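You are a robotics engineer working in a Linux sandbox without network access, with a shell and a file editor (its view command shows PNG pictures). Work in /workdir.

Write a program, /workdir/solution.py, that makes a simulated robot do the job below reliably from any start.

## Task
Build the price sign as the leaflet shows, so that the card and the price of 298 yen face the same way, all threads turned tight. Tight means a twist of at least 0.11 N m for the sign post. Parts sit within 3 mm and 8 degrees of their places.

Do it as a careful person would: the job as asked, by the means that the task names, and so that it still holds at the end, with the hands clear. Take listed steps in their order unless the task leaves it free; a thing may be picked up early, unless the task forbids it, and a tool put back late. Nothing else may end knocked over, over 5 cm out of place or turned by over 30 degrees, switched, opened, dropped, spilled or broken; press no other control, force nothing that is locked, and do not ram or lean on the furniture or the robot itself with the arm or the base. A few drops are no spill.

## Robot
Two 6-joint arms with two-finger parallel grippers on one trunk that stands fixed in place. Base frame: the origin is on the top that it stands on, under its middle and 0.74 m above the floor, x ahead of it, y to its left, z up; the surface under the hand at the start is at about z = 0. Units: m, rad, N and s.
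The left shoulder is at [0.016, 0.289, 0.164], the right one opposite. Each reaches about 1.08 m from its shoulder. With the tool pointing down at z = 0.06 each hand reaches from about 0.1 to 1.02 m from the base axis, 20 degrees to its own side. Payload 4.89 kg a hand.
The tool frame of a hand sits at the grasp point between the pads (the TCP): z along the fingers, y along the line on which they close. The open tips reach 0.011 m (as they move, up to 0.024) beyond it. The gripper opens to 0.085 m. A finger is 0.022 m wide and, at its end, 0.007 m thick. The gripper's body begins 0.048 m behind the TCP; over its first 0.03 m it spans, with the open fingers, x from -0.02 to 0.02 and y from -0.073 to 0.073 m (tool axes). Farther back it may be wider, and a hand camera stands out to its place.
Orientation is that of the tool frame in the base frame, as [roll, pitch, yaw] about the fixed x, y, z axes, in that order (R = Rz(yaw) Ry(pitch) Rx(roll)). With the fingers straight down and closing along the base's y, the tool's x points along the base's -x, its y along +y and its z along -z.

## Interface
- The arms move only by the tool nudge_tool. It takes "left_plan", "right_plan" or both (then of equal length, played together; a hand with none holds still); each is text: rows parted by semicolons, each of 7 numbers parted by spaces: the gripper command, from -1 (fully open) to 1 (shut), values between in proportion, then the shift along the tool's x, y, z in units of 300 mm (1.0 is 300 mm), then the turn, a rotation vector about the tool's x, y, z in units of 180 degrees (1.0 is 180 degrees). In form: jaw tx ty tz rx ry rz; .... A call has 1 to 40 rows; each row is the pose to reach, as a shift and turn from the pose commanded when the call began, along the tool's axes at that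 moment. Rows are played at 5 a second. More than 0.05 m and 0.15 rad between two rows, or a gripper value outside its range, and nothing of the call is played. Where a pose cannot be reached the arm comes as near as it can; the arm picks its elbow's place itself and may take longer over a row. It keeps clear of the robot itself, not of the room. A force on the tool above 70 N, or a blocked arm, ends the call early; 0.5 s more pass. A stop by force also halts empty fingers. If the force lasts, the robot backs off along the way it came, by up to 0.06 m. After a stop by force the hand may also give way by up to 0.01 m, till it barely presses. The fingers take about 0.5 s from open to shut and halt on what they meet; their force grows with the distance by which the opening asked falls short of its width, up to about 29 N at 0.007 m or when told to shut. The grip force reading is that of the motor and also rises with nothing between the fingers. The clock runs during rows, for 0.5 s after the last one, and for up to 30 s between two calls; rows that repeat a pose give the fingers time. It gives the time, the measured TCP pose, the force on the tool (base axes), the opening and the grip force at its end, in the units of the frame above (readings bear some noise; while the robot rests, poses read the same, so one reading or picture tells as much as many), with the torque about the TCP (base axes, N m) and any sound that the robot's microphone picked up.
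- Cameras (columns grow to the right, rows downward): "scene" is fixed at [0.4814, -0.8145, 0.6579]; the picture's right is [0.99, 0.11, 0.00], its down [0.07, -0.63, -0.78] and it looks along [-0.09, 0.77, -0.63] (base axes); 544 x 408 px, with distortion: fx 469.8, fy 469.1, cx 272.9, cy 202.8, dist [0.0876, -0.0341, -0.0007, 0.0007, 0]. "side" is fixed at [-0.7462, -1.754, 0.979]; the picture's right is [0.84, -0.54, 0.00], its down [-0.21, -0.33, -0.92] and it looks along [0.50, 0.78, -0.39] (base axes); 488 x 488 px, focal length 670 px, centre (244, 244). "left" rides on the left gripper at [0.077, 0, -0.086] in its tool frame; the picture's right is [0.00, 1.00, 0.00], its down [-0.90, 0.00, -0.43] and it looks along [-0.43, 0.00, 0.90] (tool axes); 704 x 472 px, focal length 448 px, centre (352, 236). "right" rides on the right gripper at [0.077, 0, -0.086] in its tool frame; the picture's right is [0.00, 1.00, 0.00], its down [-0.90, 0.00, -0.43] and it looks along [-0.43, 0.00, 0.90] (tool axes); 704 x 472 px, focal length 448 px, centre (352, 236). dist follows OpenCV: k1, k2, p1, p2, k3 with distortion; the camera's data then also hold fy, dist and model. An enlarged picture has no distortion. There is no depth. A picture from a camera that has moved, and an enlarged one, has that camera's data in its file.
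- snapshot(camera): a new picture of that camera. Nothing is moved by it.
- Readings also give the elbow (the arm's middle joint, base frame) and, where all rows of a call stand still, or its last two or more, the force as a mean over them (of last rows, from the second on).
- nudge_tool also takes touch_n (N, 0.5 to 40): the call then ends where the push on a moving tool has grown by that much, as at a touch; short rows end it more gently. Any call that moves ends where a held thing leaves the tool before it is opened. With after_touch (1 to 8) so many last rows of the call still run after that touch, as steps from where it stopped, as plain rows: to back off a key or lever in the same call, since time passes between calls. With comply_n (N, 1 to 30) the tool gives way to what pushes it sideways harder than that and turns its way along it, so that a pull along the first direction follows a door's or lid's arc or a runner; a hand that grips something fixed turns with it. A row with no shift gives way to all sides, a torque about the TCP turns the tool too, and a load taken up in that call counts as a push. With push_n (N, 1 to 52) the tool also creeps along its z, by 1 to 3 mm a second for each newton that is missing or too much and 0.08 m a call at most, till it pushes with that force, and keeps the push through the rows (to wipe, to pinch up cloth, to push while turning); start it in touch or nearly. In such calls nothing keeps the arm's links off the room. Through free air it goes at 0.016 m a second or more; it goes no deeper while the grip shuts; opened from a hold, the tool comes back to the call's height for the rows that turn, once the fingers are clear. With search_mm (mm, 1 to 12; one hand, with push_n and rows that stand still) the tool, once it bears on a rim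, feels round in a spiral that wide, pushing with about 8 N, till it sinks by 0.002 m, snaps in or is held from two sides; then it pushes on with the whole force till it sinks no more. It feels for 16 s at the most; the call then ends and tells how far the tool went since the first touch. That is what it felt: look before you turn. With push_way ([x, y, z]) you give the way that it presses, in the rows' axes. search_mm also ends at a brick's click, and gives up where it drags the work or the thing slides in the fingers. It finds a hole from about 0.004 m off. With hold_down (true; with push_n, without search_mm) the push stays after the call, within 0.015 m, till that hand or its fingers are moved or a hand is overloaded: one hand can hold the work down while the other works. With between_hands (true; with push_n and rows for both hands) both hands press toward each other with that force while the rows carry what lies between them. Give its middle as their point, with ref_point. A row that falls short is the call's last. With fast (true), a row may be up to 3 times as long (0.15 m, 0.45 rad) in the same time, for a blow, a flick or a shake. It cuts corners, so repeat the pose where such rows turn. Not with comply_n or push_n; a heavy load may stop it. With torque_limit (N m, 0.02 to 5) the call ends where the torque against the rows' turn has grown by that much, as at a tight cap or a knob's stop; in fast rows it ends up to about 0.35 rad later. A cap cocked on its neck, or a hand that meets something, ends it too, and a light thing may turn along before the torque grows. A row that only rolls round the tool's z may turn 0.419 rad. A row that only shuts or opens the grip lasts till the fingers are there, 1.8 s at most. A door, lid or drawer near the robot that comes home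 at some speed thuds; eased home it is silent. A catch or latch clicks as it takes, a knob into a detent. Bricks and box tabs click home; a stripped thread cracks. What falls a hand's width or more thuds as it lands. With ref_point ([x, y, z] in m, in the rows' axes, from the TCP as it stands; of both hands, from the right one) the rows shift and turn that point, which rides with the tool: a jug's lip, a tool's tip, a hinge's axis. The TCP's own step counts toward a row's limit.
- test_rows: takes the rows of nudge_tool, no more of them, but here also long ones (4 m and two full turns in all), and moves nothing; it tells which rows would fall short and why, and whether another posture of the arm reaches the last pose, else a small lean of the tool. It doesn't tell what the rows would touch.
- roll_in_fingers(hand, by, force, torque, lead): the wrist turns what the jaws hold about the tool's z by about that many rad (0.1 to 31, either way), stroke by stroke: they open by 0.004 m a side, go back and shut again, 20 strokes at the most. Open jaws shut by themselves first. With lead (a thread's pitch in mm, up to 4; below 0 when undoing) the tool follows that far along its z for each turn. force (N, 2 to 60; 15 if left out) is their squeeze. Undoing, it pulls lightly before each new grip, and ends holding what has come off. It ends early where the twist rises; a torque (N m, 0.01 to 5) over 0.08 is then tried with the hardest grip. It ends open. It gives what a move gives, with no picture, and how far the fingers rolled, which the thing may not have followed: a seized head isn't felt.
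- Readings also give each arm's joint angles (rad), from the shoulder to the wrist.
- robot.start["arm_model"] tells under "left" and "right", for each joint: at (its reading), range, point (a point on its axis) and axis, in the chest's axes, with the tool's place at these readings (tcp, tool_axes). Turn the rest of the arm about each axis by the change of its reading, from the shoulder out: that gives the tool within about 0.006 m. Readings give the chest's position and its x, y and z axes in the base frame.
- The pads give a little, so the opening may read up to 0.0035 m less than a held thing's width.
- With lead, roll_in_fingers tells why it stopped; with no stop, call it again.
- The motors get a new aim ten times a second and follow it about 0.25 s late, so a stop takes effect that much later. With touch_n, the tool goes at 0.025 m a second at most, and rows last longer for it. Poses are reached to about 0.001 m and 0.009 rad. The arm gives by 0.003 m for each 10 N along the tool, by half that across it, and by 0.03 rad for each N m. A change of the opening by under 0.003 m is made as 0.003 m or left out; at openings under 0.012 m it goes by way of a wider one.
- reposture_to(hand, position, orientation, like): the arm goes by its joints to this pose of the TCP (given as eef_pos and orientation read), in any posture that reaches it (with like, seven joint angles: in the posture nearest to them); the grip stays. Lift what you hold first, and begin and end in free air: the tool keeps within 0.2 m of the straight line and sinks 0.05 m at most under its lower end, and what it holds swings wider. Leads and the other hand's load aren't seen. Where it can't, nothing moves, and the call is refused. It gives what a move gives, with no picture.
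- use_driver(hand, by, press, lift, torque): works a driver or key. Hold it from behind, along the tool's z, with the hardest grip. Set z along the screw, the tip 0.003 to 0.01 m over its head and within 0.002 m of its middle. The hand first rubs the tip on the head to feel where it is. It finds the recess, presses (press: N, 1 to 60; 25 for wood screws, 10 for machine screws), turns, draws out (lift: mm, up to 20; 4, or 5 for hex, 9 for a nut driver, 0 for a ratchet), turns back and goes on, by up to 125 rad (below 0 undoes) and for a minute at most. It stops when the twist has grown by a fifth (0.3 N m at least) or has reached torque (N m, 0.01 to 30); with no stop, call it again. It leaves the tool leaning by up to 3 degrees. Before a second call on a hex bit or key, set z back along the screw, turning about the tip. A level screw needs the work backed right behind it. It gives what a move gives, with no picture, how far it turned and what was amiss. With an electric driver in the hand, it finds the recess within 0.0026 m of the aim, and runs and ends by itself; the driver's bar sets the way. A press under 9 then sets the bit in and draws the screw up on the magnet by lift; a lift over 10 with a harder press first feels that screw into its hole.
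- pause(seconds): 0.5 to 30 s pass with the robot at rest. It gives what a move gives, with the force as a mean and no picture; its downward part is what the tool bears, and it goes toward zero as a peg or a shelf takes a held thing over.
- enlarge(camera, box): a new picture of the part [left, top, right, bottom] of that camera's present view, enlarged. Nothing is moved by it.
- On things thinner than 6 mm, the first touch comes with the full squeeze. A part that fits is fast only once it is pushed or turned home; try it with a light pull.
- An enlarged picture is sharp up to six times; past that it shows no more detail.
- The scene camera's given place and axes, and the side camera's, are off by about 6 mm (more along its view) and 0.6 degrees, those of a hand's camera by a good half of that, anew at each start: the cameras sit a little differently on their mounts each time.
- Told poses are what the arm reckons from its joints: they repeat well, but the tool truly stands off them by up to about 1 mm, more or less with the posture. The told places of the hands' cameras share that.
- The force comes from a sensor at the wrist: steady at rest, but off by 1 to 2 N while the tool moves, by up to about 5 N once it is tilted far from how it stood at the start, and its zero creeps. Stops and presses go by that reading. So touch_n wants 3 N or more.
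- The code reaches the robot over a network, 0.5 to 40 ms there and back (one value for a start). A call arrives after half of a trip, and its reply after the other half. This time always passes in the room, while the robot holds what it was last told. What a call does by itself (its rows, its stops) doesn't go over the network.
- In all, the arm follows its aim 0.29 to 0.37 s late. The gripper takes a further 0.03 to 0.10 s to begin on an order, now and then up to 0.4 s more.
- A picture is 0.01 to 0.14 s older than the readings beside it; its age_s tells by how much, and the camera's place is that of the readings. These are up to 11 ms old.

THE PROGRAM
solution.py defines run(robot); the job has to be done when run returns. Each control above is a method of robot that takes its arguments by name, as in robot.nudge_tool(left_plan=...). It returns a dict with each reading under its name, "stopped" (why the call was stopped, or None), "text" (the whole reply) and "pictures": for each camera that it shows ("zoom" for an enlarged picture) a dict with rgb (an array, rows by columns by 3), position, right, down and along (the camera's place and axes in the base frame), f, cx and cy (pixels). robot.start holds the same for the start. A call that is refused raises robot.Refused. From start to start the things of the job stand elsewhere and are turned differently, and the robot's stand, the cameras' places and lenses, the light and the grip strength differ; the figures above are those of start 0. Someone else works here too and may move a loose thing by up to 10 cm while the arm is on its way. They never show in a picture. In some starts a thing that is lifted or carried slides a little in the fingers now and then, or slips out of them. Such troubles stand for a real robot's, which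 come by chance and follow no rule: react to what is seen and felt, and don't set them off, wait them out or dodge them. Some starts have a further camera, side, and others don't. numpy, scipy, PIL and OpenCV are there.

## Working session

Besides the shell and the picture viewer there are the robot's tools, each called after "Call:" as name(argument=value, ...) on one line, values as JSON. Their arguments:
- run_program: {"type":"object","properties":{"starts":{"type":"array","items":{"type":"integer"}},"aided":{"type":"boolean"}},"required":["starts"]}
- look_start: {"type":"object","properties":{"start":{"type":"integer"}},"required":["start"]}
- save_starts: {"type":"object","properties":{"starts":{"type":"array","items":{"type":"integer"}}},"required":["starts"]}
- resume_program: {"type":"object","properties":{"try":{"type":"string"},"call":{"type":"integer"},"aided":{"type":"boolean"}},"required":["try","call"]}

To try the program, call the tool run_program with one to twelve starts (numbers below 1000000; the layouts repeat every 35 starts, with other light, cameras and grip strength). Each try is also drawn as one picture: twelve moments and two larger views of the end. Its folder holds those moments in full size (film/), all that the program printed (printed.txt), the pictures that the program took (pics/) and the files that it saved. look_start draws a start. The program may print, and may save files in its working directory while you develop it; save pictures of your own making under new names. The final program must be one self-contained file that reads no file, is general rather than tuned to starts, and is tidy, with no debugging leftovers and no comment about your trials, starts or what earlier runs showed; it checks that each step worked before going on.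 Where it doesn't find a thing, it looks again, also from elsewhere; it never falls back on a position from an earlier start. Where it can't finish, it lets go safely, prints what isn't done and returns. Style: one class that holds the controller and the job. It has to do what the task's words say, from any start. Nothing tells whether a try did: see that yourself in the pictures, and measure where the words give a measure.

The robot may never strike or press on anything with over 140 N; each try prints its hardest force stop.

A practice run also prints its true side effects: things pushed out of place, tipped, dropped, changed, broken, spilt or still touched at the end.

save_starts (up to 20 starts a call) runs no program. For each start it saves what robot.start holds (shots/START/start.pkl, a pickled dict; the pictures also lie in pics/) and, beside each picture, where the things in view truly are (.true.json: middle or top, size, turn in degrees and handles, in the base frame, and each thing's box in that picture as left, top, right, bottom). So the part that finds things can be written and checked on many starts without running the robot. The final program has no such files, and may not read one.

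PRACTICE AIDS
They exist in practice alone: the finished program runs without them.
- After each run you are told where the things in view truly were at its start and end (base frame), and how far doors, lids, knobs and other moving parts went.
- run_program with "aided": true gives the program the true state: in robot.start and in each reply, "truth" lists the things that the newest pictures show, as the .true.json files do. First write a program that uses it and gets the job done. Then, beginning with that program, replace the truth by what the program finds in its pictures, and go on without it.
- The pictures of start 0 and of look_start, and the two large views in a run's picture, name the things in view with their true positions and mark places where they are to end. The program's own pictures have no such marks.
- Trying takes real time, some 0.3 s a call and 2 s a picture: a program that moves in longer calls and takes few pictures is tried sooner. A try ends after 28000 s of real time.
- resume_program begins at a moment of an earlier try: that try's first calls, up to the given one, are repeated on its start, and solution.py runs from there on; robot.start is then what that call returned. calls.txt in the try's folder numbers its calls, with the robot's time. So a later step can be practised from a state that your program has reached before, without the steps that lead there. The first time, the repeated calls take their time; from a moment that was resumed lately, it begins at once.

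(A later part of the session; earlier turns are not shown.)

```bash
cd /workdir; cat dev/p1_looks.py dev/p2_init.py dev/p2_arm.py
```

```text
# What the cameras see of each thing: convex pieces, each with the tint that sets it off and whether it belongs to
# the thing's outline or is a mark on its surface.
def block(length, width, bottom, top, x=0.0):
    return np.unique(list(product((x - length / 2, x + length / 2), (-width / 2, width / 2), (bottom, top))), axis=0)


def rings(*sizes, x=0.0):
    """Points on level circles, each given by its diameter and height."""
    angles = np.arange(28) * np.pi / 14
    return np.vstack([np.c_[x + diameter / 2 * np.cos(angles), diameter / 2 * np.sin(angles), np.full(28, z)] for diameter, z in sizes])


def sheet(left, right, front, back):
    """A patch on the leaflet's slope."""
    return np.array([(x, y, 0.002 + 1.428 * y) for x in (left, right) for y in (front, back)])


def body(tint, *pieces):
    return [(tint, True, piece) for piece in pieces]


def marks(tint, *pieces):
    return [(tint, False, piece) for piece in pieces]


RAIL_BODY = [block(0.21, 0.017, 0, 0.022), *(rings((0.025, 0), (0.025, 0.022), x=x) for x in STUDS)]
STAR = [np.array([(0.03 * np.cos(angle), y, 0.0416 + 0.024 * np.sin(angle)) for angle in ROUND[first::3] + np.pi / 12
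                  for y in (-0.002, 0.002)]) for first in range(3)]
LOOKS = {
    "foot": body("dark", block(0.26, 0.09, 0, 0.01)) + marks("bright", *(rings((0.0062, 0.021), x=x) for x in STUDS)),
    "post": marks("bright", rings((0.022, 0.04)), rings((0.0066, 0.151))),
    "black rail": body("dark", *RAIL_BODY) + marks("dark", *(block(0.038, 0.0054, 0.022, 0.022, x) for x in SLOTS)),
    "red rail": body("red", *RAIL_BODY) + marks("dark", block(0.172, 0.005, 0.022, 0.022)),
    "tile": body("yellow", block(0.036, 0.005, 0, 0.056)) + marks("any", block(0.036, 0.005, 0.056, 0.056)),
    "tube": marks("bright", rings((0.022, 0.052))) + marks("dark", rings((0.0126, 0.052))) + body("any", rings((0.022, 0), (0.022, 0.052))),
    "cap": body("red", rings((0.022, 0), (0.022, 0.019), (0.017, 0.0235), (0.006, 0.026))),
    "card": marks("bright", block(0.17, 0.004, 0.09, 0.09)) + body("any", block(0.17, 0.004, 0, 0.09)),
    "flag": body("orange", block(0.04, 0.0184, 0, 0.016), *STAR),
    "peg block": body("wood", block(0.15, 0.06, 0, 0.012)),
    "tile rack": body("wood", block(0.26, 0.044, 0, 0.02)),
    "card rack": body("wood", block(0.2, 0.06, 0, 0.02)),
    "leaflet": marks("ink", sheet(0.059, 0.193, 0.012, 0.036)) + marks("bright", sheet(-0.21, 0.21, 0, 0.184)),
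}
BODY = {kind: pieces[0][0] for kind, pieces in LOOKS.items() if pieces[0][1]}
FAINT = 0.03
# The least and the most redness, yellowness and brightness (the table's is 1) of each tint.
COLOURS = {"red": ((0.27, -0.1, 0.2), (1, 0.13, 1.1)), "orange": ((0.22, 0.14, 0.2), (1, 0.6, 1.1)),
           "yellow": ((-0.05, 0.26, 0.4), (0.15, 1, 2)), "wood": ((0.045, 0.075, 0.55), (0.16, 0.25, 1.5)),
           "dark": ((-0.06, -0.08, 0), (0.05, 0.04, 0.62)), "ink": ((-0.06, -0.08, 0), (1, 0.08, 0.62)),
           "bright": ((-0.05, -0.1, 1.16), (0.07, 0.08, 9))}
# What stands on the table, in the order in which it is looked for: how many, and the height of its underside.
STOCK = {"foot": (1, 0), "tile rack": (1, 0), "card rack": (1, 0), "peg block": (1, 0), "red rail": (1, 0),
         "black rail": (1, 0), "leaflet": (1, 0), "post": (2, 0.012), "flag": (1, 0), "cap": (2, 0), "tube": (2, 0)}
TABLE = (-0.05, -0.7), (0.72, 0.68)
CELL = 0.002
# Where the right hand's camera first looks down from (x, y, yaw), and the parts of its picture that show the fingers.
SURVEY = (0.24, -0.02, 0.4), (0.42, -0.05, 0), (0.4, -0.4, 0), (0.27, -0.34, 0)
FINGER_WINDOWS = (0, 295, 264, 472), (440, 295, 704, 472)
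SURE = 0.55
RACK_SLOTS = (-0.1, -0.05, 0, 0.05, 0.1)
RESTS = {}
# Points on the printed part of a face, in rows from the top.
PRINTS = {kind: np.stack(np.meshgrid(np.linspace(-half, half, 25), -front, np.linspace(top, bottom, 33), indexing="ij"), -1)[:, 0].swapaxes(0, 1)
          for kind, (half, front, top, bottom) in {"tile": (0.016, 0.0026, 0.054, 0.017), "card": (0.08, 0.0035, 0.085, 0.025)}.items()}

# A finger as boxes (length, distance from the pad's face, width, back and front end behind the tip) ...
FINGER = [(0.0235, -0.0004, 0.008, 0.04, -0.0008), (0.022, 0.002, 0.02, 0.08, 0.01), (0.042, 0.002, 0.07, 0.1, 0.039)]
# ... and the edges that the camera sees of it when it is fully open (mm).
FINGER_EDGES = [("dark", (10.16, 43.8, 9.05), (10.16, 48.1, 9.05)),
                ("dark", (-6, 42.6, 11.25), (6, 42.6, 11.25)),
                ("dark", (-10.97, 42.633, -22.75), (-10.97, 42.606, 5.25)),
                ("dark", (10.97, 49.175, 6.25), (10.97, 49.18, 0.25)),
                ("bright", (10.97, 49.184, -3.75), (10.97, 49.204, -23.75)),
                ("bright", (10.97, 48.64, -26.14), (10.97, 45.14, -26.14))]


class SignBuilder:
    def __init__(self, robot):
        self.robot, self.reading = robot, robot.start
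        self.aim = {hand: self.tool(hand) for hand in HANDS}
        self.jaw = dict.fromkeys(HANDS, -1.0)
        self.held = dict.fromkeys(HANDS)
        self.busy = "right"
        self.things, self.sign = [], None
        self.headroom = 0.29
        self.mounts = dict.fromkeys(HANDS, CAMERA)
        self.greys = dict.fromkeys(HANDS, np.full(3, 140.0))

    # ------------------------------------------------------------------ the robot's body

    @staticmethod
    def arm_shape(hand, tool):
        """The arm with its tool at this pose: spheres for its links and the wrist's roll; None if out of reach."""
        mirror = MIRROR[hand]
        along, across = tool[:3, 2] * mirror, tool[:3, 0] * mirror
        wrist = tool[:3, 3] * mirror - HAND_LENGTH * along
        span = np.hypot(*(wrist - ARM_BASE)[:2])
        if span < WRIST_OFFSET + 0.03:
            return None
        pan = np.arctan2(*(wrist - ARM_BASE)[1::-1]) - np.arcsin(WRIST_OFFSET / span)
        out, side = np.array([np.cos(pan), np.sin(pan), 0]), np.array([-np.sin(pan), np.cos(pan), 0])
        link = unit(np.cross(along, side))
        knuckle = wrist - WRIST_LINK * link
        u, v = (knuckle - ARM_BASE) @ out, (knuckle - ARM_BASE)[2]
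        cosine = (u * u + v * v - UPPER_ARM ** 2 - FOREARM ** 2) / (2 * UPPER_ARM * FOREARM)
        if not -0.95 < cosine < 0.97 or abs(along @ side) > 0.9:
            return None
        bend = np.arccos(cosine)
        lift = np.arctan2(u, v) - np.arctan2(FOREARM * np.sin(bend), UPPER_ARM + FOREARM * cosine)
        if lift < -1.55 or abs(pan) > 2.8:
            return None
        elbow = ARM_BASE + UPPER_ARM * (np.sin(lift) * out + np.cos(lift) * UP)
        near = np.vstack([beads(ARM_BASE * [1, 1, 0.1], ARM_BASE * [1, 1, 0.2], 0.08, 1),
                          beads(ARM_BASE * [1, 1, 0.45], ARM_BASE * [1, 1, 1.12], 0.06, 4),
                          beads(ARM_BASE + 0.04 * side, ARM_BASE + 0.158 * side, 0.06, 5),
                          beads(ARM_BASE + 0.138 * side, elbow + 0.138 * side, 0.052, 12)])
        middle = np.vstack([beads(elbow + 0.02 * side, elbow + 0.147 * side, 0.056, 4),
                            beads(elbow + 0.007 * side, knuckle - 0.127 * side, 0.04, 11)])
        far = np.vstack([beads(knuckle - 0.147 * side, knuckle, 0.042, 5),
                         beads(knuckle - 0.02 * link, wrist, 0.042, 4),
                         beads(wrist - 0.02 * along, wrist + 0.1 * along, 0.042, 4)])
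        for spheres in (near, middle, far):
            spheres[:, :3] *= mirror
        roll = np.arctan2(np.cross(-link, across) @ along, -link @ across)
        return Record(near=near, middle=middle, far=far, roll=roll, pan=pan)

    @staticmethod
    def tip_reach(opening):
        """How far the finger tips stand out beyond the TCP; they swing on links."""
        sine = 0.635 - (FULL_OPENING - opening) / 2 / 0.05715
        return 0.011 + 0.05715 * (np.sqrt(1 - sine ** 2) - 0.7725)

    def hand_shape(self, tool, opening):
        """Spheres for the fingers, the gripper's body and the camera."""
        half, tip = opening / 2, self.tip_reach(opening)
        pads = [(x, half + 0.0035, tip - depth, 0.005) for x in (-0.006, 0, 0.006) for depth in (0.005, 0.014)]
        pads += [(0, half + 0.006, tip - 0.026, 0.011)]
        links = [(0, half + 0.012, tip - 0.046, 0.015), (0, half * 0.75 + 0.025, tip - 0.062, 0.016),
                 (0, half * 0.3 + 0.04, -0.08, 0.02)]
        spheres = np.array([(x, side * y, z, r) for x, y, z, r in pads + links for side in (-1, 1)]
                           + [(0, 0, -0.068, 0.022), (0, 0, -0.095, 0.03), (0, 0, -0.13, 0.04),
                              (0.082, 0, -0.1, 0.019), (0.055, 0, -0.113, 0.014), (-0.043, 0, -0.103, 0.024)])
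        spheres[:, :3] = moved(tool, spheres[:, :3])
        return spheres

    @staticmethod
    def gap_between(a, b):
        distances = np.linalg.norm(a[:, None, :3] - b[None, :, :3], axis=2)
        return (distances - a[:, None, 3] - b[None, :, 3]).min()

    def body_gap(self, hand, tool, opening, other_tool=None):
        """The room to spare between this arm and itself, the trunk and the other arm."""
        arm = self.arm_shape(hand, tool)
        if arm is None or abs(arm.roll) > 2.95:
            return -1.0
        gripper = self.hand_shape(tool, opening)
        moving = np.vstack([arm.near[9:], arm.middle, arm.far, gripper])
        gaps = [self.gap_between(np.vstack([arm.far, gripper]), arm.near) - 0.033,
                self.gap_between(gripper[-3:], arm.middle) - 0.01,
                self.gap_between(moving, TRUNK) - 0.01]
        other_tool = self.aim[OTHER[hand]] if other_tool is None else other_tool
        other = self.arm_shape(OTHER[hand], other_tool)
        if other is not None:
            spheres = [other.near, other.middle, other.far, self.hand_shape(other_tool, FULL_OPENING)]
            gaps.append(self.gap_between(moving, np.vstack(spheres)) - 0.05)
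        return min(gaps)

    # ------------------------------------------------------------------ moving

    def tool(self, hand):
        """The measured pose of the tool."""
        pose = shift(*self.reading[hand + "_eef_pos"])
        pose[:3, :3] = Rotation.from_euler("xyz", self.reading[hand + "_orientation"]).as_matrix()
        return pose

    def opening(self, hand):
        return self.reading[hand + "_grip_width"]

    def force(self, hand):
        return np.array(self.reading[hand + "_ft_force"])

    def keep_reading(self, hand, reply):
        """Takes a reply over and keeps the commanded pose within one step of the controller from the measured one."""
        self.reading = reply
        tool, aim = self.tool(hand), self.aim[hand]
        slack = 0.0 if reply["stopped"] else 1.0
        offset = np.clip(aim[:3, 3] - tool[:3, 3], -0.0008 * slack, 0.0008 * slack)
        twist = np.clip(rotation_vector(inverse(tool) @ aim), -0.006 * slack, 0.006 * slack)
        self.aim[hand] = shift(*offset) @ tool @ turn(*twist)

    def play(self, hand, poses, **options):
        """Moves the tool through the poses, a row each, and tells why it stopped, if it did."""
        for first in range(0, len(poses), 40):
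            chunk, back = poses[first:first + 40], inverse(self.aim[hand])
            rows = [[self.jaw[hand], *(back @ pose)[:3, 3] / 0.3, *rotation_vector(back @ pose) / np.pi] for pose in chunk]
            plan = "; ".join(" ".join(f"{value:.6f}" for value in row) for row in rows)
            reply = self.robot.nudge_tool(**{hand + "_plan": plan}, **options)
            self.aim[hand] = chunk[-1]
            if first + 40 >= len(poses) or reply["stopped"]:
                self.keep_reading(hand, reply)
                return reply["stopped"]

    def set_opening(self, hand, opening):
        """Chooses the opening that the next rows ask for."""
        self.jaw[hand] = float(np.clip(1 - 2 * opening / FULL_OPENING, -1, 1))

    def move_fingers(self, hand, opening):
        self.set_opening(hand, opening)
        self.play(hand, [self.aim[hand]] * 2)

    @staticmethod
    def line(start, goal, step=0.045, spin=None, pivot=None):
        """Poses from start to goal: straight, or round the pivot; spin is the turn about the upright."""
        if spin is None:
            spin = rotation_vector(goal @ inverse(start))[2]
        rest = rotation_vector(inverse(start) @ turn(z=-spin) @ goal)
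        a, b = start[:3, 3], goal[:3, 3]
        length = np.linalg.norm(b - a)
        if pivot is not None:
            from_pivot, to_pivot = complex(*(a - pivot)[:2]), complex(*(b - pivot)[:2])
            sweep = np.log(to_pivot / from_pivot)
            length = np.hypot(abs(sweep) * max(abs(from_pivot), abs(to_pivot)), b[2] - a[2])
        count = int(np.ceil(max(length / step, (abs(spin) + np.linalg.norm(rest)) / 0.135, 1)))
        shares = np.arange(1, count + 1) / count
        if count > 1:
            shares = np.r_[0.4 / count, shares[:-1], 1 - 0.4 / count, 1]
        poses = []
        for share in shares:
            pose = turn(z=spin * share) @ start @ turn(*rest * share)
            pose[:3, 3] = a + (b - a) * share
            if pivot is not None:
                point = from_pivot * np.exp(sweep * share)
                pose[:2, 3] = pivot[:2] + [point.real, point.imag]
            poses.append(pose)
        return poses

    @staticmethod
    def at_height(pose, height):
        return shift(z=height - pose[2, 3]) @ pose

    def follow(self, hand, poses):
        """Moves through free air and settles at the last pose."""
        goal = poses[-1]
        for _ in range(3):
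            stopped = self.play(hand, poses + [goal])
            miss = np.linalg.norm((self.tool(hand) - goal)[:3, 3])
            if stopped or miss > 0.03:
                break
            if miss < 0.002:
                return
            poses = self.line(self.aim[hand], goal)
        raise Trouble(f"the {hand} arm did not get there ({stopped or 'out of reach'})")

    def go(self, hand, goal, step=0.045):
        self.follow(hand, self.line(self.aim[hand], goal, step))
```

```bash
cd /workdir; cat dev/p3_plan.py
```

```text
    # ------------------------------------------------------------------ keeping clear

    @staticmethod
    def corners(kind):
        """Points all over the outline of a part."""
        points = []
        for *middle, a, b, c, _ in SHAPES[kind]:
            spans = [np.linspace(-half, half, 2 + int(half / 0.015)) for half in (a, b, c)]
            points += [np.add(middle, point) for point in product(*spans)]
        return np.array(points)

    @staticmethod
    def distance_to(thing, points):
        """How far each point lies outside the thing."""
        solids = SHAPES[thing.kind]
        local = np.abs(((points - thing.pose[:3, 3]) @ thing.pose[:3, :3])[:, None] - solids[:, :3])
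        out = local - solids[:, 3:6]
        to_drum = np.hypot(local[..., 0], local[..., 1]) - solids[:, 3]
        out[..., :2] = np.where(solids[:, 6:] > 0, np.stack([to_drum, np.full_like(to_drum, -1)], -1), out[..., :2])
        return (np.linalg.norm(np.maximum(out, 0), axis=2) + np.minimum(out.max(2), 0)).min(1)

    def room_gap(self, spheres, but=None):
        """The least distance from the spheres to the things on the table."""
        gap = 1.0
        for thing in self.things:
            reach = np.linalg.norm(spheres[:, :3] - thing.pose[:3, 3], axis=1).min()
            if thing is not but and reach < (0.45 if thing.kind == "leaflet" else 0.25):
                spare = 0.012 if thing.kind == "leaflet" else 0.0
                gap = min(gap, (self.distance_to(thing, spheres[:, :3]) - spheres[:, 3]).min() - spare)
        return gap

    def work_gap(self, hand, tool, opening, other_tool, but):
        """The room to spare for a hand at work on a part; below 0, the pose will not do."""
        body = self.body_gap(hand, tool, opening, other_tool)
        if body < -0.03:
            return body
        spheres = np.vstack([self.hand_shape(tool, opening), self.arm_shape(hand, tool).far])
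        height = spheres[:, 2] - spheres[:, 3]
        return min(body, self.room_gap(spheres, but) - 0.003, height.min() + 0.02, height[FINGER_BEADS:].min() - 0.008)

    def travel_gaps(self, hand, tool):
        """The room around the arm and its load: to the robot, to the things, and to the table."""
        opening = max(self.opening(hand), (1 - self.jaw[hand]) / 2 * FULL_OPENING)
        body = self.body_gap(hand, tool, opening)
        if body <= -1:
            return np.full(3, -1.0)
        arm, part = self.arm_shape(hand, tool), self.held[hand]
        spheres = np.vstack([self.hand_shape(tool, opening), arm.far, arm.middle])
        if part:
            load = np.pad(moved(tool @ part.grip, self.corners(part.kind)), ((0, 0), (0, 1)))
            other = self.arm_shape(OTHER[hand], self.aim[OTHER[hand]])
            body = min(body, self.gap_between(load, np.vstack([TRUNK, arm.near, other.near])) - 0.015)
            spheres = np.vstack([spheres, load])
        return np.array([body, self.room_gap(spheres, part), (spheres[:, 2] - spheres[:, 3]).min()])

    def way_up(self, hand, pose, height, slack):
        """Key poses from this one to the height, first back or outward if the arm's own base is in the way."""
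        floor = np.minimum(self.travel_gaps(hand, pose), (0, 0.015, 0)) - (slack, 0.003, 0.003)
        outward = unit((pose[:3, 3] - ARM_BASE * MIRROR[hand]) * [1, 1, 0])
        steps = [moved(turn(z=angle), outward * far) for far in (0.06, 0.14) for angle in (0, 0.7, -0.7, 1.4, -1.4)]
        for step in [np.zeros(3), -0.06 * pose[:3, 2], *steps, *(step + 0.05 * UP for step in steps)]:
            aside = shift(*step) @ pose
            keys = [pose, aside, self.at_height(aside, max(height, aside[2, 3]))]
            if all((self.travel_gaps(hand, between) >= floor).all() for between in self.through(keys, 0.02)):
                return keys
        return None

    def through(self, keys, step):
        legs = [self.line(a, b, step) for a, b in zip(keys, keys[1:]) if not np.allclose(a, b, atol=1e-4)]
        return [pose for leg in legs for pose in leg]

    def route(self, hand, start, goal, slack):
        """Poses that rise, cross over clear of the robot and the things, and sink to the goal."""
        base, step = ARM_BASE * MIRROR[hand], 0.035 if self.held[hand] else 0.045
        spin = wrapped(heading(goal @ turn(z=np.pi / 2)) - heading(start @ turn(z=np.pi / 2)))
        for height in (0.15, 0.2, 0.25, 0.3, 0.35, 0.42):
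            up, down = self.way_up(hand, start, height, slack), self.way_up(hand, goal, height, slack)
            if up is None or down is None:
                continue
            ends = np.minimum(self.travel_gaps(hand, up[-1]), self.travel_gaps(hand, down[-1]))
            floor = (max(min(ends[0], 0), -0.02) - slack, 0.05 - 2 * slack if self.held[hand] else 0.025, 0.11)
            for pivot, extra in product((None, base, base - [0.15, 0, 0]), (0, -np.sign(spin) * 2 * np.pi)):
                across = self.line(up[-1], down[-1], step, spin + extra, pivot)
                if all((self.travel_gaps(hand, pose) >= floor).all() for pose in across):
                    return self.through(up, step) + across + self.through(down[::-1], step)
        return None

    def travel(self, hand, goal):
        """Moves there on a clear route, by way of a pose ahead of the arm if there is no direct one."""
        detours = [[]] + [[self.park_pose(hand, bearing)] for bearing in (0.9, 0.3, -0.4)]
        for slack, stops in product((0.003, 0.015), detours):
            keys = [self.aim[hand], *stops, goal]
            legs = [self.route(hand, a, b, slack) for a, b in zip(keys, keys[1:])]
            if None not in legs:
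                return self.follow(hand, sum(legs, []))
        raise Trouble(f"the {hand} arm finds no way there")

    @staticmethod
    def park_pose(hand, bearing):
        place = (ARM_BASE * [1, 1, 0] + 0.42 * np.array([np.cos(bearing), np.sin(bearing), 1])) * MIRROR[hand]
        return flat(*place, bearing * MIRROR[hand][1]) @ DOWN

    def park(self, hand, bearing=PARKS[0]):
        if not np.allclose(self.aim[hand], self.park_pose(hand, bearing), atol=0.02):
            self.travel(hand, self.park_pose(hand, bearing))

    def make_way(self, hand, bearing):
        """Parks the other arm so that this one has room; this one draws back first if it is in the way of that."""
        if self.body_gap(OTHER[hand], self.park_pose(OTHER[hand], bearing), FULL_OPENING) < 0.01:
            self.travel(hand, self.park_pose(hand, 0.3))
        self.park(OTHER[hand], bearing)
        self.busy = hand

    # ------------------------------------------------------------------ choosing grips

    @staticmethod
    def stand_off(grasp):
        """The pose from which a part is looked at and approached."""
        return shift(z=0.03) @ grasp @ shift(z=-0.085)

    def grasp_gap(self, hand, part, grasp, other_tool):
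        gap = 1.0
        for pose in (grasp, shift(z=0.03) @ grasp, self.stand_off(grasp)):
            gap = min(gap, self.work_gap(hand, pose, GRIPS[part.kind].opening, other_tool, part))
            if gap < -0.03:
                break
        return gap

    def placing(self, hand, part, grip, goal, turns):
        """The turn of the goal that suits a part in this grip best, and the room to spare with it."""
        other_tool, opening = self.park_pose(OTHER[hand], PARKS[0]), GRIPS[part.kind].width + 0.014

        def rating(angle):
            tool = goal @ turn(z=angle) @ inverse(grip)
            gap = min(self.work_gap(hand, shift(z=rise) @ tool, opening, other_tool, part) for rise in (0, 0.04, 0.12))
            roll = abs(self.arm_shape(hand, tool).roll) if gap > -0.03 else np.pi
            return min(gap, 0.012) - 0.001 * roll, angle, gap
        return max(map(rating, turns))[1:]

    def grasps(self, part):
        """The ways to take a part, the plainest first."""
        spec, ways = GRIPS[part.kind], []
        for hand, place, yaw, tilt in product(HANDS, spec.places, ROUND if part.kind in ROUND_KINDS else (0, np.pi), TILTS):
            in_part = shift(place, 0, spec.height) @ turn(z=yaw) @ turn(y=tilt) @ DOWN @ shift(z=-PINCH_DEPTH)
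            tool = part.pose @ in_part
            arm = self.arm_shape(hand, tool) if tool[2, 2] < -0.4 and abs(tool[2, 1]) < 0.2 else None
            if arm is not None:
                cost = np.arccos(-tool[2, 2].clip(-1, 1)) + 12 * abs(place) + 0.04 * abs(arm.roll) + 0.1 * (hand != self.busy)
                ways.append(Record(hand=hand, grip=inverse(in_part), cost=cost, centred=place == 0))
        return sorted(ways, key=lambda way: way.cost)

    def choose_grasp(self, part, goal):
        """A way to take the part: one that also mounts it if there is one, else one to set it down elsewhere."""
        best = None
        for way in self.grasps(part):
            if best is not None and way.cost > best.rating:
                break
            grasp, other = part.pose @ inverse(way.grip), OTHER[way.hand]
            gaps = [self.grasp_gap(way.hand, part, grasp, self.park_pose(other, bearing)) for bearing in PARKS]
            roomy = [self.body_gap(way.hand, self.stand_off(grasp), 0, self.park_pose(other, bearing)) for bearing in PARKS]
            choice = int(gaps[1] > gaps[0] + 0.002 or roomy[0] < min(0.05, roomy[1] - 0.002))
            way.park, way.gap = PARKS[choice], gaps[choice]
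            if way.gap > -0.02:
                way.direct = way.centred and self.placing(way.hand, part, way.grip, goal, GRIPS[part.kind].turns)[1] > 0
                way.rating = way.cost + 0.7 * (not way.direct) + 30 * max(0.008 - way.gap, 0) + 2 * (way.gap < 0)
                if best is None or way.rating < best.rating:
                    best = way
        if best is None:
            raise Trouble(f"no hand gets at the {part.name}")
        return best

    def free_spot(self, hand, part, goal):
        """Where the held part can be stood on the table so that a better grip mounts it."""
        other_tool, outline = self.park_pose(OTHER[hand], PARKS[0]), self.corners(part.kind)
        spots = [flat(x, y, 0, yaw) for x, y in product(np.arange(0.16, 0.53, 0.04), np.arange(-0.4, 0.5, 0.04))
                 for yaw in np.arange(4) * np.pi / 2]

        def spare(spot):
            return self.room_gap(np.pad(moved(spot, outline), ((0, 0), (0, 1))), part)

        def ease(spot):
            reach = np.hypot(*(spot[:2, 3] - (ARM_BASE * MIRROR[hand])[:2]))
            return abs(reach - 0.42) + 0.3 * apart(spot, self.aim[hand]) + 0.02 * abs(wrapped(heading(spot) - heading(goal)))
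        upright = shift(z=GRIPS[part.kind].height) @ DOWN @ shift(z=-PINCH_DEPTH)
        for least in (0.05, 0.025):
            for spot in sorted(spots, key=ease):
                if (spare(spot) > least and self.grasp_gap(hand, part, spot @ inverse(part.grip), other_tool) > 0.01
                        and max(self.grasp_gap(hand, part, spot @ turn(z=yaw) @ upright, other_tool) for yaw in (0, np.pi)) > 0.012):
                    return spot
        raise Trouble(f"there is no room to set the {part.name} down")
```

```bash
cd /workdir; cat dev/p4_see.py
```

```text
    # ------------------------------------------------------------------ pictures

    def picture(self, hand, window=None):
        """A new picture from the hand's camera, or an enlarged part of one."""
        if window is None:
            data = self.robot.snapshot(camera=hand)["pictures"][hand]
        else:
            data = self.robot.enlarge(camera=hand, box=[int(value) for value in window])["pictures"]["zoom"]
        view = self.view_from(hand, self.tool(hand), self.tool(OTHER[hand]), self.opening(hand))
        view.rgb, view.f, view.centre = data["rgb"].astype(np.float32), data["f"], np.array([data["cx"], data["cy"]]) - 0.5
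        return view

    def close_up(self, hand, points):
        """An enlarged picture of the points."""
        pixels = self.project(self.view_from(hand, self.tool(hand), self.tool(OTHER[hand]), 0), points)
        half = PICTURE_SIZE / 2 * np.clip((np.ptp(pixels, axis=0) / PICTURE_SIZE).max() * 1.15 + 0.03, 0.2, 1)
        middle = np.clip((pixels.min(0) + pixels.max(0)) / 2, half, PICTURE_SIZE - half)
        return self.picture(hand, [*(middle - half), *(middle + half)])

    def view_from(self, hand, tool, other_tool, opening):
        """The camera's data for this pose of the tool, with the parts of the robot that may stand in its way."""
        tip = self.tip_reach(opening)
        fingers = np.array([box(length, width, tip - back, tip - front, y=side * (opening / 2 + inner + width / 2))
                            for length, inner, width, back, front in FINGER for side in (-1, 1)])
        own, other = self.arm_shape(hand, tool), self.arm_shape(OTHER[hand], other_tool)
        spheres = [TRUNK, self.hand_shape(other_tool, self.opening(OTHER[hand]))]
        spheres += ([own.near, own.middle] if own else []) + ([other.near, other.middle, other.far] if other else [])
        return Record(hand=hand, tool=tool, fingers=fingers, spheres=np.vstack(spheres), masks=None,
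                      f=FOCAL_LENGTH, centre=PICTURE_SIZE / 2)

    def camera(self, view):
        return view.tool @ self.mounts[view.hand]

    def project(self, view, points):
        """Columns and rows at which the points show."""
        local = moved(inverse(self.camera(view)), points)
        return local[..., :2] / np.maximum(local[..., 2:], 1e-3) * view.f + view.centre

    def colours(self, view, pixels):
        """Red, green and blue at these pixels, with the camera's colour cast taken out."""
        where = np.moveaxis(pixels[..., ::-1], -1, 0)
        planes = [map_coordinates(view.rgb[..., i], where, order=1, mode="nearest") for i in range(3)]
        return np.stack(planes, -1) / self.greys[view.hand]

    @staticmethod
    def tint(colours, name):
        """A measure that falls from a surface of this kind to what lies around it."""
        red, green, blue = np.moveaxis(colours, -1, 0)
        if name in ("red", "orange"):
            return (red - green) / (red + green + 0.15)
        if name in ("yellow", "wood"):
            return (green - blue) / (green + blue + 0.15)
        return np.sqrt((green + 2 * blue) / 3) if name == "bright" else -np.sqrt((2 * red + green) / 3)

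    @staticmethod
    def entry(solids, origin, rays, shrink=0.0):
        """After what share of each ray it first enters one of the solids; infinite if it never does."""
        start, half, rays = origin - solids[:, :3], solids[:, 3:6] - shrink, rays[:, None] + 1e-12
        first, last = (-half * np.sign(rays) - start) / rays, (half * np.sign(rays) - start) / rays
        square, inner = (rays[..., :2] ** 2).sum(2), (rays[..., :2] * start[:, :2]).sum(2)
        rest = inner ** 2 - square * ((start[:, :2] ** 2).sum(1) - half[:, 0] ** 2)
        root, is_drum = np.sign(rest) * np.sqrt(np.abs(rest)), solids[:, 6] > 0
        first[:, is_drum, :2] = ((-inner - root) / square)[:, is_drum, None]
        last[:, is_drum, :2] = ((-inner + root) / square)[:, is_drum, None]
        first, last = first.max(2), last.min(2)
        return np.where((first < last) & (last > 0), first, np.inf).min(1)

    def in_sight(self, view, points, things, merging=None):
        """Which points the picture shows; with merging, not those in front of a thing of that colour either."""
        eye, pixels = self.camera(view)[:3, 3], self.project(view, points)
        rays = points - eye
        seen = ((pixels > 4) & (pixels < PICTURE_SIZE - 5)).all(1)
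        seen &= self.entry(view.fingers, self.mounts[view.hand][:3, 3], rays @ view.tool[:3, :3]) > 1
        centres = view.spheres[:, :3] - eye
        shares = np.clip(rays @ centres.T / (rays ** 2).sum(1)[:, None], 0, 1)
        squares = (centres ** 2).sum(1) - shares * (2 * rays @ centres.T - shares * (rays ** 2).sum(1)[:, None])
        seen &= (squares > (view.spheres[:, 3] + 0.004) ** 2).all(1)
        for thing in things:
            share = self.entry(SHAPES[thing.kind], moved(inverse(thing.pose), eye), rays @ thing.pose[:3, :3], 0.0004)
            seen &= np.isinf(share) if merging and BODY.get(thing.kind) == merging else share > 1
        return seen

    # ------------------------------------------------------------------ fitting models to edges

    @staticmethod
    def outline(corners, pixels):
        """Points on the outline of a convex piece whose corners show at these pixels, and the outline's way at each."""
        order = cv2.convexHull(pixels.astype(np.float32), returnPoints=False)[:, 0]
        points, ways = [], []
        for a, b in zip(corners[order], corners[np.roll(order, -1)]):
            length = np.linalg.norm(b - a)
            count = 1 if length < 0.003 else int(np.clip(length / 0.003, 4, 40))
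            points.append(a + np.outer((np.arange(count) + 0.7) / (count + 0.4), b - a))
            ways.append(np.tile((b - a) / length, (count, 1)))
        return np.vstack(points), np.vstack(ways), pixels[order]

    def edges(self, view, kind, pose, things):
        """The edges of a thing that the picture should show, in the thing's frame, each group with its tint."""
        outlines = [self.outline(corners, self.project(view, moved(pose, corners))) for *_, corners in LOOKS[kind]]
        hulls = [hull for (_, is_body, _), (*_, hull) in zip(LOOKS[kind], outlines) if is_body]
        groups = []
        for (tint, is_body, _), (points, ways, own) in zip(LOOKS[kind], outlines):
            places = moved(pose, points)
            if is_body:
                seen, pixels = self.in_sight(view, places, things, tint), self.project(view, places)[:, None]
                for hull in hulls:
                    inward = unit(np.roll(hull, -1, 0) - hull)[:, ::-1] * [-1, 1]
                    seen &= hull is own or ((pixels - hull) * inward).sum(2).min(1) < 0.1
            else:
                seen = self.in_sight(view, places, things + [Record(kind=kind, pose=pose)] * (kind != "leaflet"))
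            groups.append((tint, points[seen], ways[seen]))
        return groups

    def find_edges(self, view, pose, tint, points, ways, reach):
        """Across each edge, within reach: the pixel where the tint falls most, the edge's normal and that fall."""
        places = moved(pose, points)
        pixels = self.project(view, places)
        along = unit(self.project(view, moved(pose, points + 1e-4 * ways)) - pixels)
        normals = along[:, ::-1] * [1, -1]
        width = float(np.clip(reach * view.f / np.linalg.norm(places - self.camera(view)[:3, 3], axis=1).mean(), 1.5, 60))
        steps = np.arange(-int(width * 2) - 8, int(width * 2) + 9) / 2
        grid = pixels[:, None, None] + steps[:, None, None] * normals[:, None, None] + np.arange(-1, 2)[:, None] * along[:, None, None]
        colours = self.colours(view, grid).mean(2)
        profile = np.sqrt(colours) if tint == "any" else self.tint(colours, tint)
        fall = -gaussian_filter1d(profile, 1.6, axis=1, order=1)[:, 7:-7] * 6
        fall = np.abs(fall).mean(2) if tint == "any" else fall
        steps, rows = steps[7:-7], np.arange(len(points))
        peaks = (fall[:, 1:-1] >= fall[:, :-2]) & (fall[:, 1:-1] > fall[:, 2:])
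        best = (np.minimum(fall[:, 1:-1], 0.25 + 0.2 * fall[:, 1:-1]) * peaks * (1 - 0.5 * (steps[1:-1] / width) ** 2)).argmax(1) + 1
        before, at, after = fall[rows, best - 1], fall[rows, best], fall[rows, best + 1]
        offsets = steps[best] + np.clip(0.25 * (before - after) / np.minimum(before - 2 * at + after, -1e-9), -0.25, 0.25)
        return pixels + offsets[:, None] * normals, normals, np.maximum(at, 0) * peaks[rows, best - 1], width

    def fit(self, views, edges_in, pose, freedom, reach, pivot=(0, 0, 0)):
        """Moves a model till its edges lie on those of the pictures.

        freedom: how far it may be off along its own axes and about them, through the pivot. Gives the pose, the share
        of the edges that were found there, their number, and how uncertain each of the six values remains.
        """
        freedom, values, start = np.array(freedom, float), np.zeros(6), pose

        def posed(values):
            return start @ shift(*values[:3] * freedom[:3] + pivot) @ turn(*values[3:] * freedom[3:]) @ inverse(shift(*pivot))
        for reach in np.geomspace(reach, 0.0008, 2 + int(np.log2(reach / 0.0008) * 1.3)).tolist() + [0.0008]:
            pose = posed(values)
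            sets = [(view, points, *self.find_edges(view, pose, tint, points, ways, reach), piece, tint != "any")
                    for view in views for piece, (tint, points, ways) in enumerate(edges_in(view, pose)) if len(points)]
            if not sets:
                return Record(pose=start, share=0.0, count=0, doubt=freedom)
            falls = np.concatenate([entry[4] for entry in sets])
            widths, pieces, telling = np.vstack([np.tile(entry[5:], (len(entry[4]), 1)) for entry in sets]).T

            def misses(values):
                return np.concatenate([((self.project(view, moved(posed(values), points)) - found) * normals).sum(1)
                                       for view, points, found, normals, *_ in sets])
            miss = misses(values)
            slopes = np.stack([(misses(values + 0.01 * axis) - miss) / 0.01 for axis in np.eye(6)], 1)
            change = np.zeros(6)
            for scale in (1, 0.6, 0.4, 0.25, 0.25):
                spread = np.maximum(scale * widths, 0.5)
                weights = np.clip(falls / FAINT - 0.5, 0, 1) / (1 + ((miss + slopes @ change) / spread) ** 2) ** 2 / spread
                stiffness = slopes.T @ (slopes * weights[:, None]) + np.eye(6)
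                change = -np.linalg.solve(stiffness, slopes.T @ (weights * miss) + values)
            values, miss = values + change, miss + slopes @ change
        found = (falls > FAINT) & (np.abs(miss) < np.maximum(widths, 1.3))
        facing = np.concatenate([np.arctan2(*entry[3].T) for entry in sets])
        sides = (pieces * 4 + np.round(facing * 2 / np.pi) % 4).astype(int)
        sizes = np.bincount(sides)[sides]
        weights = telling * np.minimum(sizes, 6) / sizes
        return Record(pose=posed(values), share=weights @ found / max(weights.sum(), 1), count=telling.sum(),
                      doubt=np.sqrt(np.diag(np.linalg.inv(stiffness))) * freedom)

    def standing_near(self, pose, but):
        return [thing for thing in self.things if thing is not but and apart(thing.pose, pose) < 0.35]

    def locate(self, views, kind, pose, freedom, reach, but=None, pivot=(0, 0, 0)):
        """Fits a thing of this kind to the pictures, from about this pose."""
        near = self.standing_near(pose, but)
        return self.fit(views, lambda view, at: self.edges(view, kind, at, near), pose, freedom, reach, pivot)

    def calibrate(self, hand, views):
        """Finds how the camera sits on the hand from its pictures of the fully open fingers."""
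        greys = [view.rgb[(view.rgb.min(2) > 70) & (np.ptp(view.rgb, axis=2) < 0.25 * view.rgb.max(2))] for view in views]
        self.greys[hand] = np.median(np.vstack(greys), axis=0)
        groups, shares = [], np.linspace(0, 1, 12)[:, None]
        for tint, *ends in FINGER_EDGES:
            for side, (a, b) in ((1, ends), (-1, ends[::-1])):
                a, b = np.multiply([a, b], [1e-3, side * 1e-3, 1e-3])
                groups.append((tint, a + shares * (b - a), np.tile(unit(b - a), (12, 1))))

        def edges_in(view, pose):
            shown = [np.abs(2 * self.project(view, moved(pose, points)) - PICTURE_SIZE) < PICTURE_SIZE - 12 for _, points, _ in groups]
            return [(tint, points[ok], ways[ok]) for (tint, points, ways), ok in zip(groups, np.all(shown, 2))]
        views = [Record(**{**vars(view), "tool": np.eye(4)}) for view in views]
        result = self.fit(views, edges_in, np.eye(4), [0.004] * 3 + [0.008] * 3, 0.008)
        if result.share > 0.6:
            self.mounts[hand] = inverse(result.pose) @ self.mounts[hand]
        return result.share > 0.6

    def locate_with_load(self, views, holder, freedom, reach):
        """Fits a thing together with the parts that sit on it."""
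        members = [(holder, np.eye(4))] + [(part, part.seat) for part in self.things if part.holder is holder]

        def edges_in(view, pose):
            things = [Record(kind=part.kind, pose=pose @ seat) for part, seat in members]
            others = [thing for thing in self.standing_near(pose, holder) if thing.holder is not holder]
            return [(tint, moved(seat, points), ways @ seat[:3, :3].T) for thing, (_, seat) in zip(things, members)
                    for tint, points, ways in self.edges(view, thing.kind, thing.pose, others + [t for t in things if t is not thing])]
        return self.fit(views, edges_in, holder.pose, freedom, reach)
```

```bash
cd /workdir; cat dev/p4_find.py
```

```text
    # ------------------------------------------------------------------ finding things

    def shows(self, view, tint):
        """For each pixel of the picture, whether it has this colour."""
        if not view.masks:
            colours = cv2.GaussianBlur(view.rgb, (0, 0), 0.7) / self.greys[view.hand]
            sparse = colours[::4, ::4]
            greys = sparse[(sparse.min(2) > 0.5) & (np.ptp(sparse, axis=2) < 0.08)]
            colours /= np.median(greys) if len(greys) else 1.0
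            measures = np.dstack([self.tint(colours, "red"), self.tint(colours, "yellow"), colours.mean(2)])
            view.masks = {name: cv2.inRange(measures, *limits) for name, limits in COLOURS.items()}
        return view.masks[tint].astype(np.float32) / 255

    def colour_map(self, views, tint, xs, ys, height, things):
        """For each cell of a level grid, the share of the pictures in which it has this colour."""
        grid = np.stack([*np.meshgrid(xs, ys), np.full((len(ys), len(xs)), height)], -1)
        coarse, votes, voters = grid[2::4, 2::4], 0.01, 0.1
        for view in views:
            seen = self.in_sight(view, coarse.reshape(-1, 3), things).reshape(coarse.shape[:2])
            seen = cv2.resize(seen.astype(np.float32), grid.shape[1::-1]) > 0.99
            pixels = self.project(view, grid).clip(-9, 999).astype(np.float32)
            votes = votes + seen * cv2.remap(self.shows(view, tint), pixels, None, cv2.INTER_LINEAR)
            voters = voters + seen
        return (votes / voters).astype(np.float32)

    def candidates(self, views, kind, rest, area, things):
        """Poses in the area at which a patch of colour has the shape of this thing resting so, with their scores."""
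        tint, _, first = LOOKS[kind][0]
        middle = moved(rest, first).mean(0)
        pieces = [moved(rest, corners) - middle for name, is_body, corners in LOOKS[kind] if name == tint and is_body or corners is first]
        pieces = [corners for corners in pieces if corners[:, 2].min() < 0.005]
        xs, ys = (np.arange(low, high, CELL) for low, high in zip(*area))
        colour = self.colour_map(views, tint, xs, ys, middle[2], things)
        radius = np.hypot(*np.vstack(pieces)[:, :2].T).max()
        size, count = int(radius / CELL) + 6, 1 if kind in ROUND_KINDS and rest[2, 2] > 0.99 else 12 + int(radius / 0.002)
        best, yaws = np.full(colour.shape, -1.0), np.zeros(colour.shape)
        for yaw in np.linspace(-np.pi, 0, count, endpoint=False):
            inside = np.zeros((2 * size + 1,) * 2, np.float32)
            for corners in pieces:
                cells = moved(turn(z=yaw), corners)[:, :2] / CELL + size
                cv2.fillConvexPoly(inside, cv2.convexHull(np.round(cells * 16).astype(np.int32)), 1.0, shift=4)
            around = cv2.dilate(inside, np.ones((9, 9))) - cv2.dilate(inside, np.ones((3, 3)))
            score = cv2.filter2D(colour, -1, inside / inside.sum() - 1.3 * around / around.sum(), borderType=0)
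            yaws[score > best], best = yaw, np.maximum(best, score)
        peaks = np.argwhere((best >= cv2.dilate(best, np.ones((11, 11)))) & (best > max(0.12, best.max() / 3)))
        for row, column in sorted(peaks, key=lambda cell: -best[tuple(cell)]):
            centre = np.array([[xs[column], ys[row], middle[2]]])
            if all(self.distance_to(thing, centre)[0] > 0.003 for thing in things):
                yield flat(*centre[0, :2], 0, yaws[row, column]) @ shift(*-middle[:2]) @ rest, best[row, column]

    def search(self, views, kind, rest, area=TABLE, but=None):
        """The fits of those things of this kind in the area that are not known yet, the surest first."""
        known, found = [thing for thing in self.things if thing is not but], []
        for pose, score in islice(self.candidates(views, kind, rest, area, known), 14):
            shown = [view for view in views if self.in_sight(view, moved(pose, LOOKS[kind][0][2]), []).any()]
            fit = self.locate(shown, kind, pose, self.looseness(kind, 0.008), 0.006 if kind in ROUND_KINDS else 0.012, but)
            fit.score = score
            if fit.count > 20 and all(apart(fit.pose, other.pose) > 0.015 for other in found):
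                found.append(fit)
        return sorted(found, key=lambda fit: -fit.share - fit.score / 2)

    @staticmethod
    def looseness(kind, play):
        """The freedom of a thing that stands on the table."""
        return play, play, 0, 0, 0, 0 if kind in ROUND_KINDS else play * 10

    # ------------------------------------------------------------------ looking about

    def vantage(self, hand, points, facing, other_tools, before):
        """The rating and the tool pose from which the hand sees the points best, unlike the views before."""
        best, middle = (-np.inf, None), points.mean(0)
        for lean, azimuth, distance in product((0.1, 0.45, 0.75, 1.0), ROUND, (0.32, 0.42, 0.52)):
            ray = moved(turn(z=azimuth) @ turn(y=lean), UP)
            eye = middle + distance * ray
            tool = flat(*eye, azimuth + np.pi) @ turn(y=0.3 - lean) @ DOWN @ shift(*-CAMERA[:3, 3])
            rating = min(ray @ facing, 0.75) - distance - 0.1 * apart(tool, self.aim[hand])
            rating -= 0.6 * any(np.linalg.norm(self.camera(view)[:3, 3] - eye) < 0.12 for view in before)
            if rating + 3 < best[0] or min(self.body_gap(hand, tool, FULL_OPENING, other) for other in other_tools) < 0.015:
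                continue
            arm = self.arm_shape(hand, tool)
            spheres = np.vstack([self.hand_shape(tool, FULL_OPENING), arm.far, arm.middle])
            if (spheres[:, 2] - spheres[:, 3]).min() > self.headroom and self.room_gap(spheres) > 0.04:
                view = self.view_from(hand, tool, other_tools[0], FULL_OPENING)
                rating += 3 * self.in_sight(view, points, self.things).mean()
                if rating > best[0]:
                    best = rating, tool
        return best

    def go_and_look(self, points, facing=UP, before=()):
        """Brings the better placed of the two empty hands to where it sees the points, and tells which."""
        options = [(*self.vantage(hand, points, facing, [self.park_pose(OTHER[hand], bearing)], before), hand, bearing)
                   for hand in HANDS for bearing in PARKS]
        _, tool, hand, bearing = max(options, key=lambda option: option[0] + 0.1 * (option[2] == self.busy) + 0.1 * option[3])
        if tool is None:
            raise Trouble("no hand gets a view of the place")
        self.make_way(hand, bearing)
        self.set_opening(hand, FULL_OPENING)
        self.travel(hand, tool)
        return hand

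    def more_views(self, views, near):
        """Adds views of the table, one at a time: of the places least seen so far, from that point outward."""
        spots = np.array([(x, y, 0.015) for x in np.arange(0.02, 0.6, 0.03) for y in np.arange(-0.62, 0.6, 0.03)])
        bases = np.array([ARM_BASE, ARM_BASE * MIRROR["left"], (0, 0, 0)])
        free = np.linalg.norm((spots[:, None] - bases)[..., :2], axis=2).min(1) > 0.095
        spots = spots[np.all([free] + [self.distance_to(thing, spots) > 0.01 for thing in self.things], 0)]
        cost = np.linalg.norm((spots - near)[:, :2], axis=1)
        for _ in range(10):
            seen = sum(self.in_sight(view, spots, self.things) * 1.0 for view in views)
            spot = spots[np.argmin(cost + 0.35 * seen)]
            patch = np.linalg.norm(spots - spot, axis=1) < 0.07
            cost[patch] += 0.2
            views.append(self.picture(self.go_and_look(spots[patch], UP, views)))
            yield

    def add(self, kind, pose, holder=None, entry=0.0):
        """Notes a thing; a part that comes on a holder has its home there."""
        seat = holder and inverse(holder.pose) @ pose
        home = holder and Record(holder=holder, seat=seat, entry=entry, base=holder)
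        self.things.append(Record(kind=kind, name=kind, pose=pose, holder=holder, seat=seat, home=home, grip=None))
        return self.things[-1]

    def place(self, thing, pose):
        """Notes where a thing is now, and with it what it holds."""
        thing.pose = pose
        for part in self.things:
            if part.holder is thing:
                part.pose = pose @ part.seat
        if thing.holder:
            thing.seat = inverse(thing.holder.pose) @ pose

    def look_down(self, hand):
        """Pictures of the hand's half of the table from above; they also tell how its camera sits."""
        views, fingers, side = [], [], MIRROR[hand][1]
        for x, y, yaw in SURVEY:
            self.travel(hand, flat(x, y * side, 0.52, yaw * side) @ turn(y=CAMERA_TILT) @ DOWN @ shift(*-CAMERA[:3, 3]))
            views.append(self.picture(hand))
            fingers += [self.picture(hand, window) for window in FINGER_WINDOWS if len(views) < 3]
        if not self.calibrate(hand, views + fingers):
            raise Trouble(f"the {hand} camera does not show its fingers as it should")
        self.park(hand)
        return views

    def survey(self):
        """Finds everything on the table and reads the tiles and the card."""
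        for hand in HANDS:
            self.go(hand, self.at_height(self.aim[hand], 0.4))
        self.park("left")
        views, found = self.look_down("right") + self.look_down("left"), {}
        for kind, (count, height) in STOCK.items():
            for _ in range(count):
                for _ in chain([None], self.more_views(views, np.array([0.3, 0, 0]))):
                    fits = self.search(views, kind, shift(z=height))
                    if fits and fits[0].share > (0.4 if kind == "leaflet" else SURE):
                        break
                else:
                    raise Trouble(f"a {kind} is nowhere to be seen")
                found[kind] = self.add(kind, fits[0].pose, found["peg block"] if kind == "post" else None, 0.014)
        self.sign, self.headroom = found["foot"], 0.12
        tiles = [self.add("tile", found["tile rack"].pose @ shift(x, 0, 0.006), found["tile rack"], 0.014) for x in RACK_SLOTS]
        self.read(tiles)
        self.read([self.add("card", found["card rack"].pose @ shift(z=0.006), found["card rack"], 0.014)])
        for tile, mark in zip(tiles, self.marks_on(tiles)):
            tile.name = f"tile {mark}"

    def read(self, parts):
        """Looks at the faces of flat parts that stand in a row; notes their print, and which face has it."""
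        unread, before = list(parts), []
        for _ in range(5):
            points = np.vstack([moved(part.pose, PRINTS[part.kind][::4, ::4].reshape(-1, 3)) for part in unread])
            view = self.close_up(self.go_and_look(points, -unread[0].pose[:3, 1], before), points)
            before.append(view)
            for part in list(unread):
                fit = self.locate([view], part.kind, part.pose, (0.002, 0.001, 0, 0.01, 0, 0.01), 0.003, part)
                face = moved(fit.pose, PRINTS[part.kind])
                if self.in_sight(view, face.reshape(-1, 3), self.standing_near(part.pose, part)).mean() < 0.85:
                    continue
                green = self.colours(view, self.project(view, face))[..., 1]
                part.print = np.clip(3 - 4 * green / np.percentile(green, 85), 0, 1)
                if moved(inverse(part.pose), self.camera(view)[:3, 3])[1] > 0:
                    continue
                if part.print.mean() > 0.04:
                    unread = [other for other in unread if other is not part]
                else:
                    self.place(part, part.pose @ turn(z=np.pi))
                    part.home.seat = part.home.seat @ turn(z=np.pi) if part.holder is part.home.holder else part.home.seat
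            if not unread:
                return
        raise Trouble(f"the print on the {parts[0].kind} cannot be read")

    @staticmethod
    def marks_on(tiles):
        return ["yen", "5", "8", "2", "9"]

    def seek(self, thing, places=()):
        """Finds a thing that is not where it was thought to be: at one of these places, or on the table."""
        views, last = [], thing.pose[:3, 3].copy()
        for _ in self.more_views(views, last):
            options = [(fit, None) for rest in RESTS.get(thing.kind, [np.eye(4)])
                       for fit in self.search(views, thing.kind, rest, TABLE, thing)[:1]]
            for place in places:
                holder = place.holder
                fit = self.locate_with_load(views, holder, self.looseness(holder.kind, 0.003), 0.004)
                if fit.count > 60 and fit.share < 0.35:
                    fit = (self.search(views, holder.kind, np.eye(4), TABLE, holder) + [fit])[0]
                    fit.pose = fit.pose @ turn(z=np.pi * (fit.pose[:3, 0] @ holder.pose[:3, 0] < 0))
                if fit.share > SURE:
                    self.place(holder, fit.pose)
                options += [(self.locate(views, thing.kind, shift(z=rise) @ holder.pose @ place.seat,
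                                         (0.001, 0.001, 0.002, 0.02, 0.02, 0.01), 0.004, thing), holder)
                            for rise in np.arange(0, place.entry + 0.004, 0.008)]
            fit, holder = max(options, key=lambda option: option[0].share * (option[0].count > 25), default=(None, None))
            if fit and fit.count > 25 and fit.share > SURE + 0.15 * (len(views) == 1):
                thing.holder = holder
                return self.place(thing, fit.pose)
        raise Trouble(f"the {thing.name} is nowhere to be seen")
```

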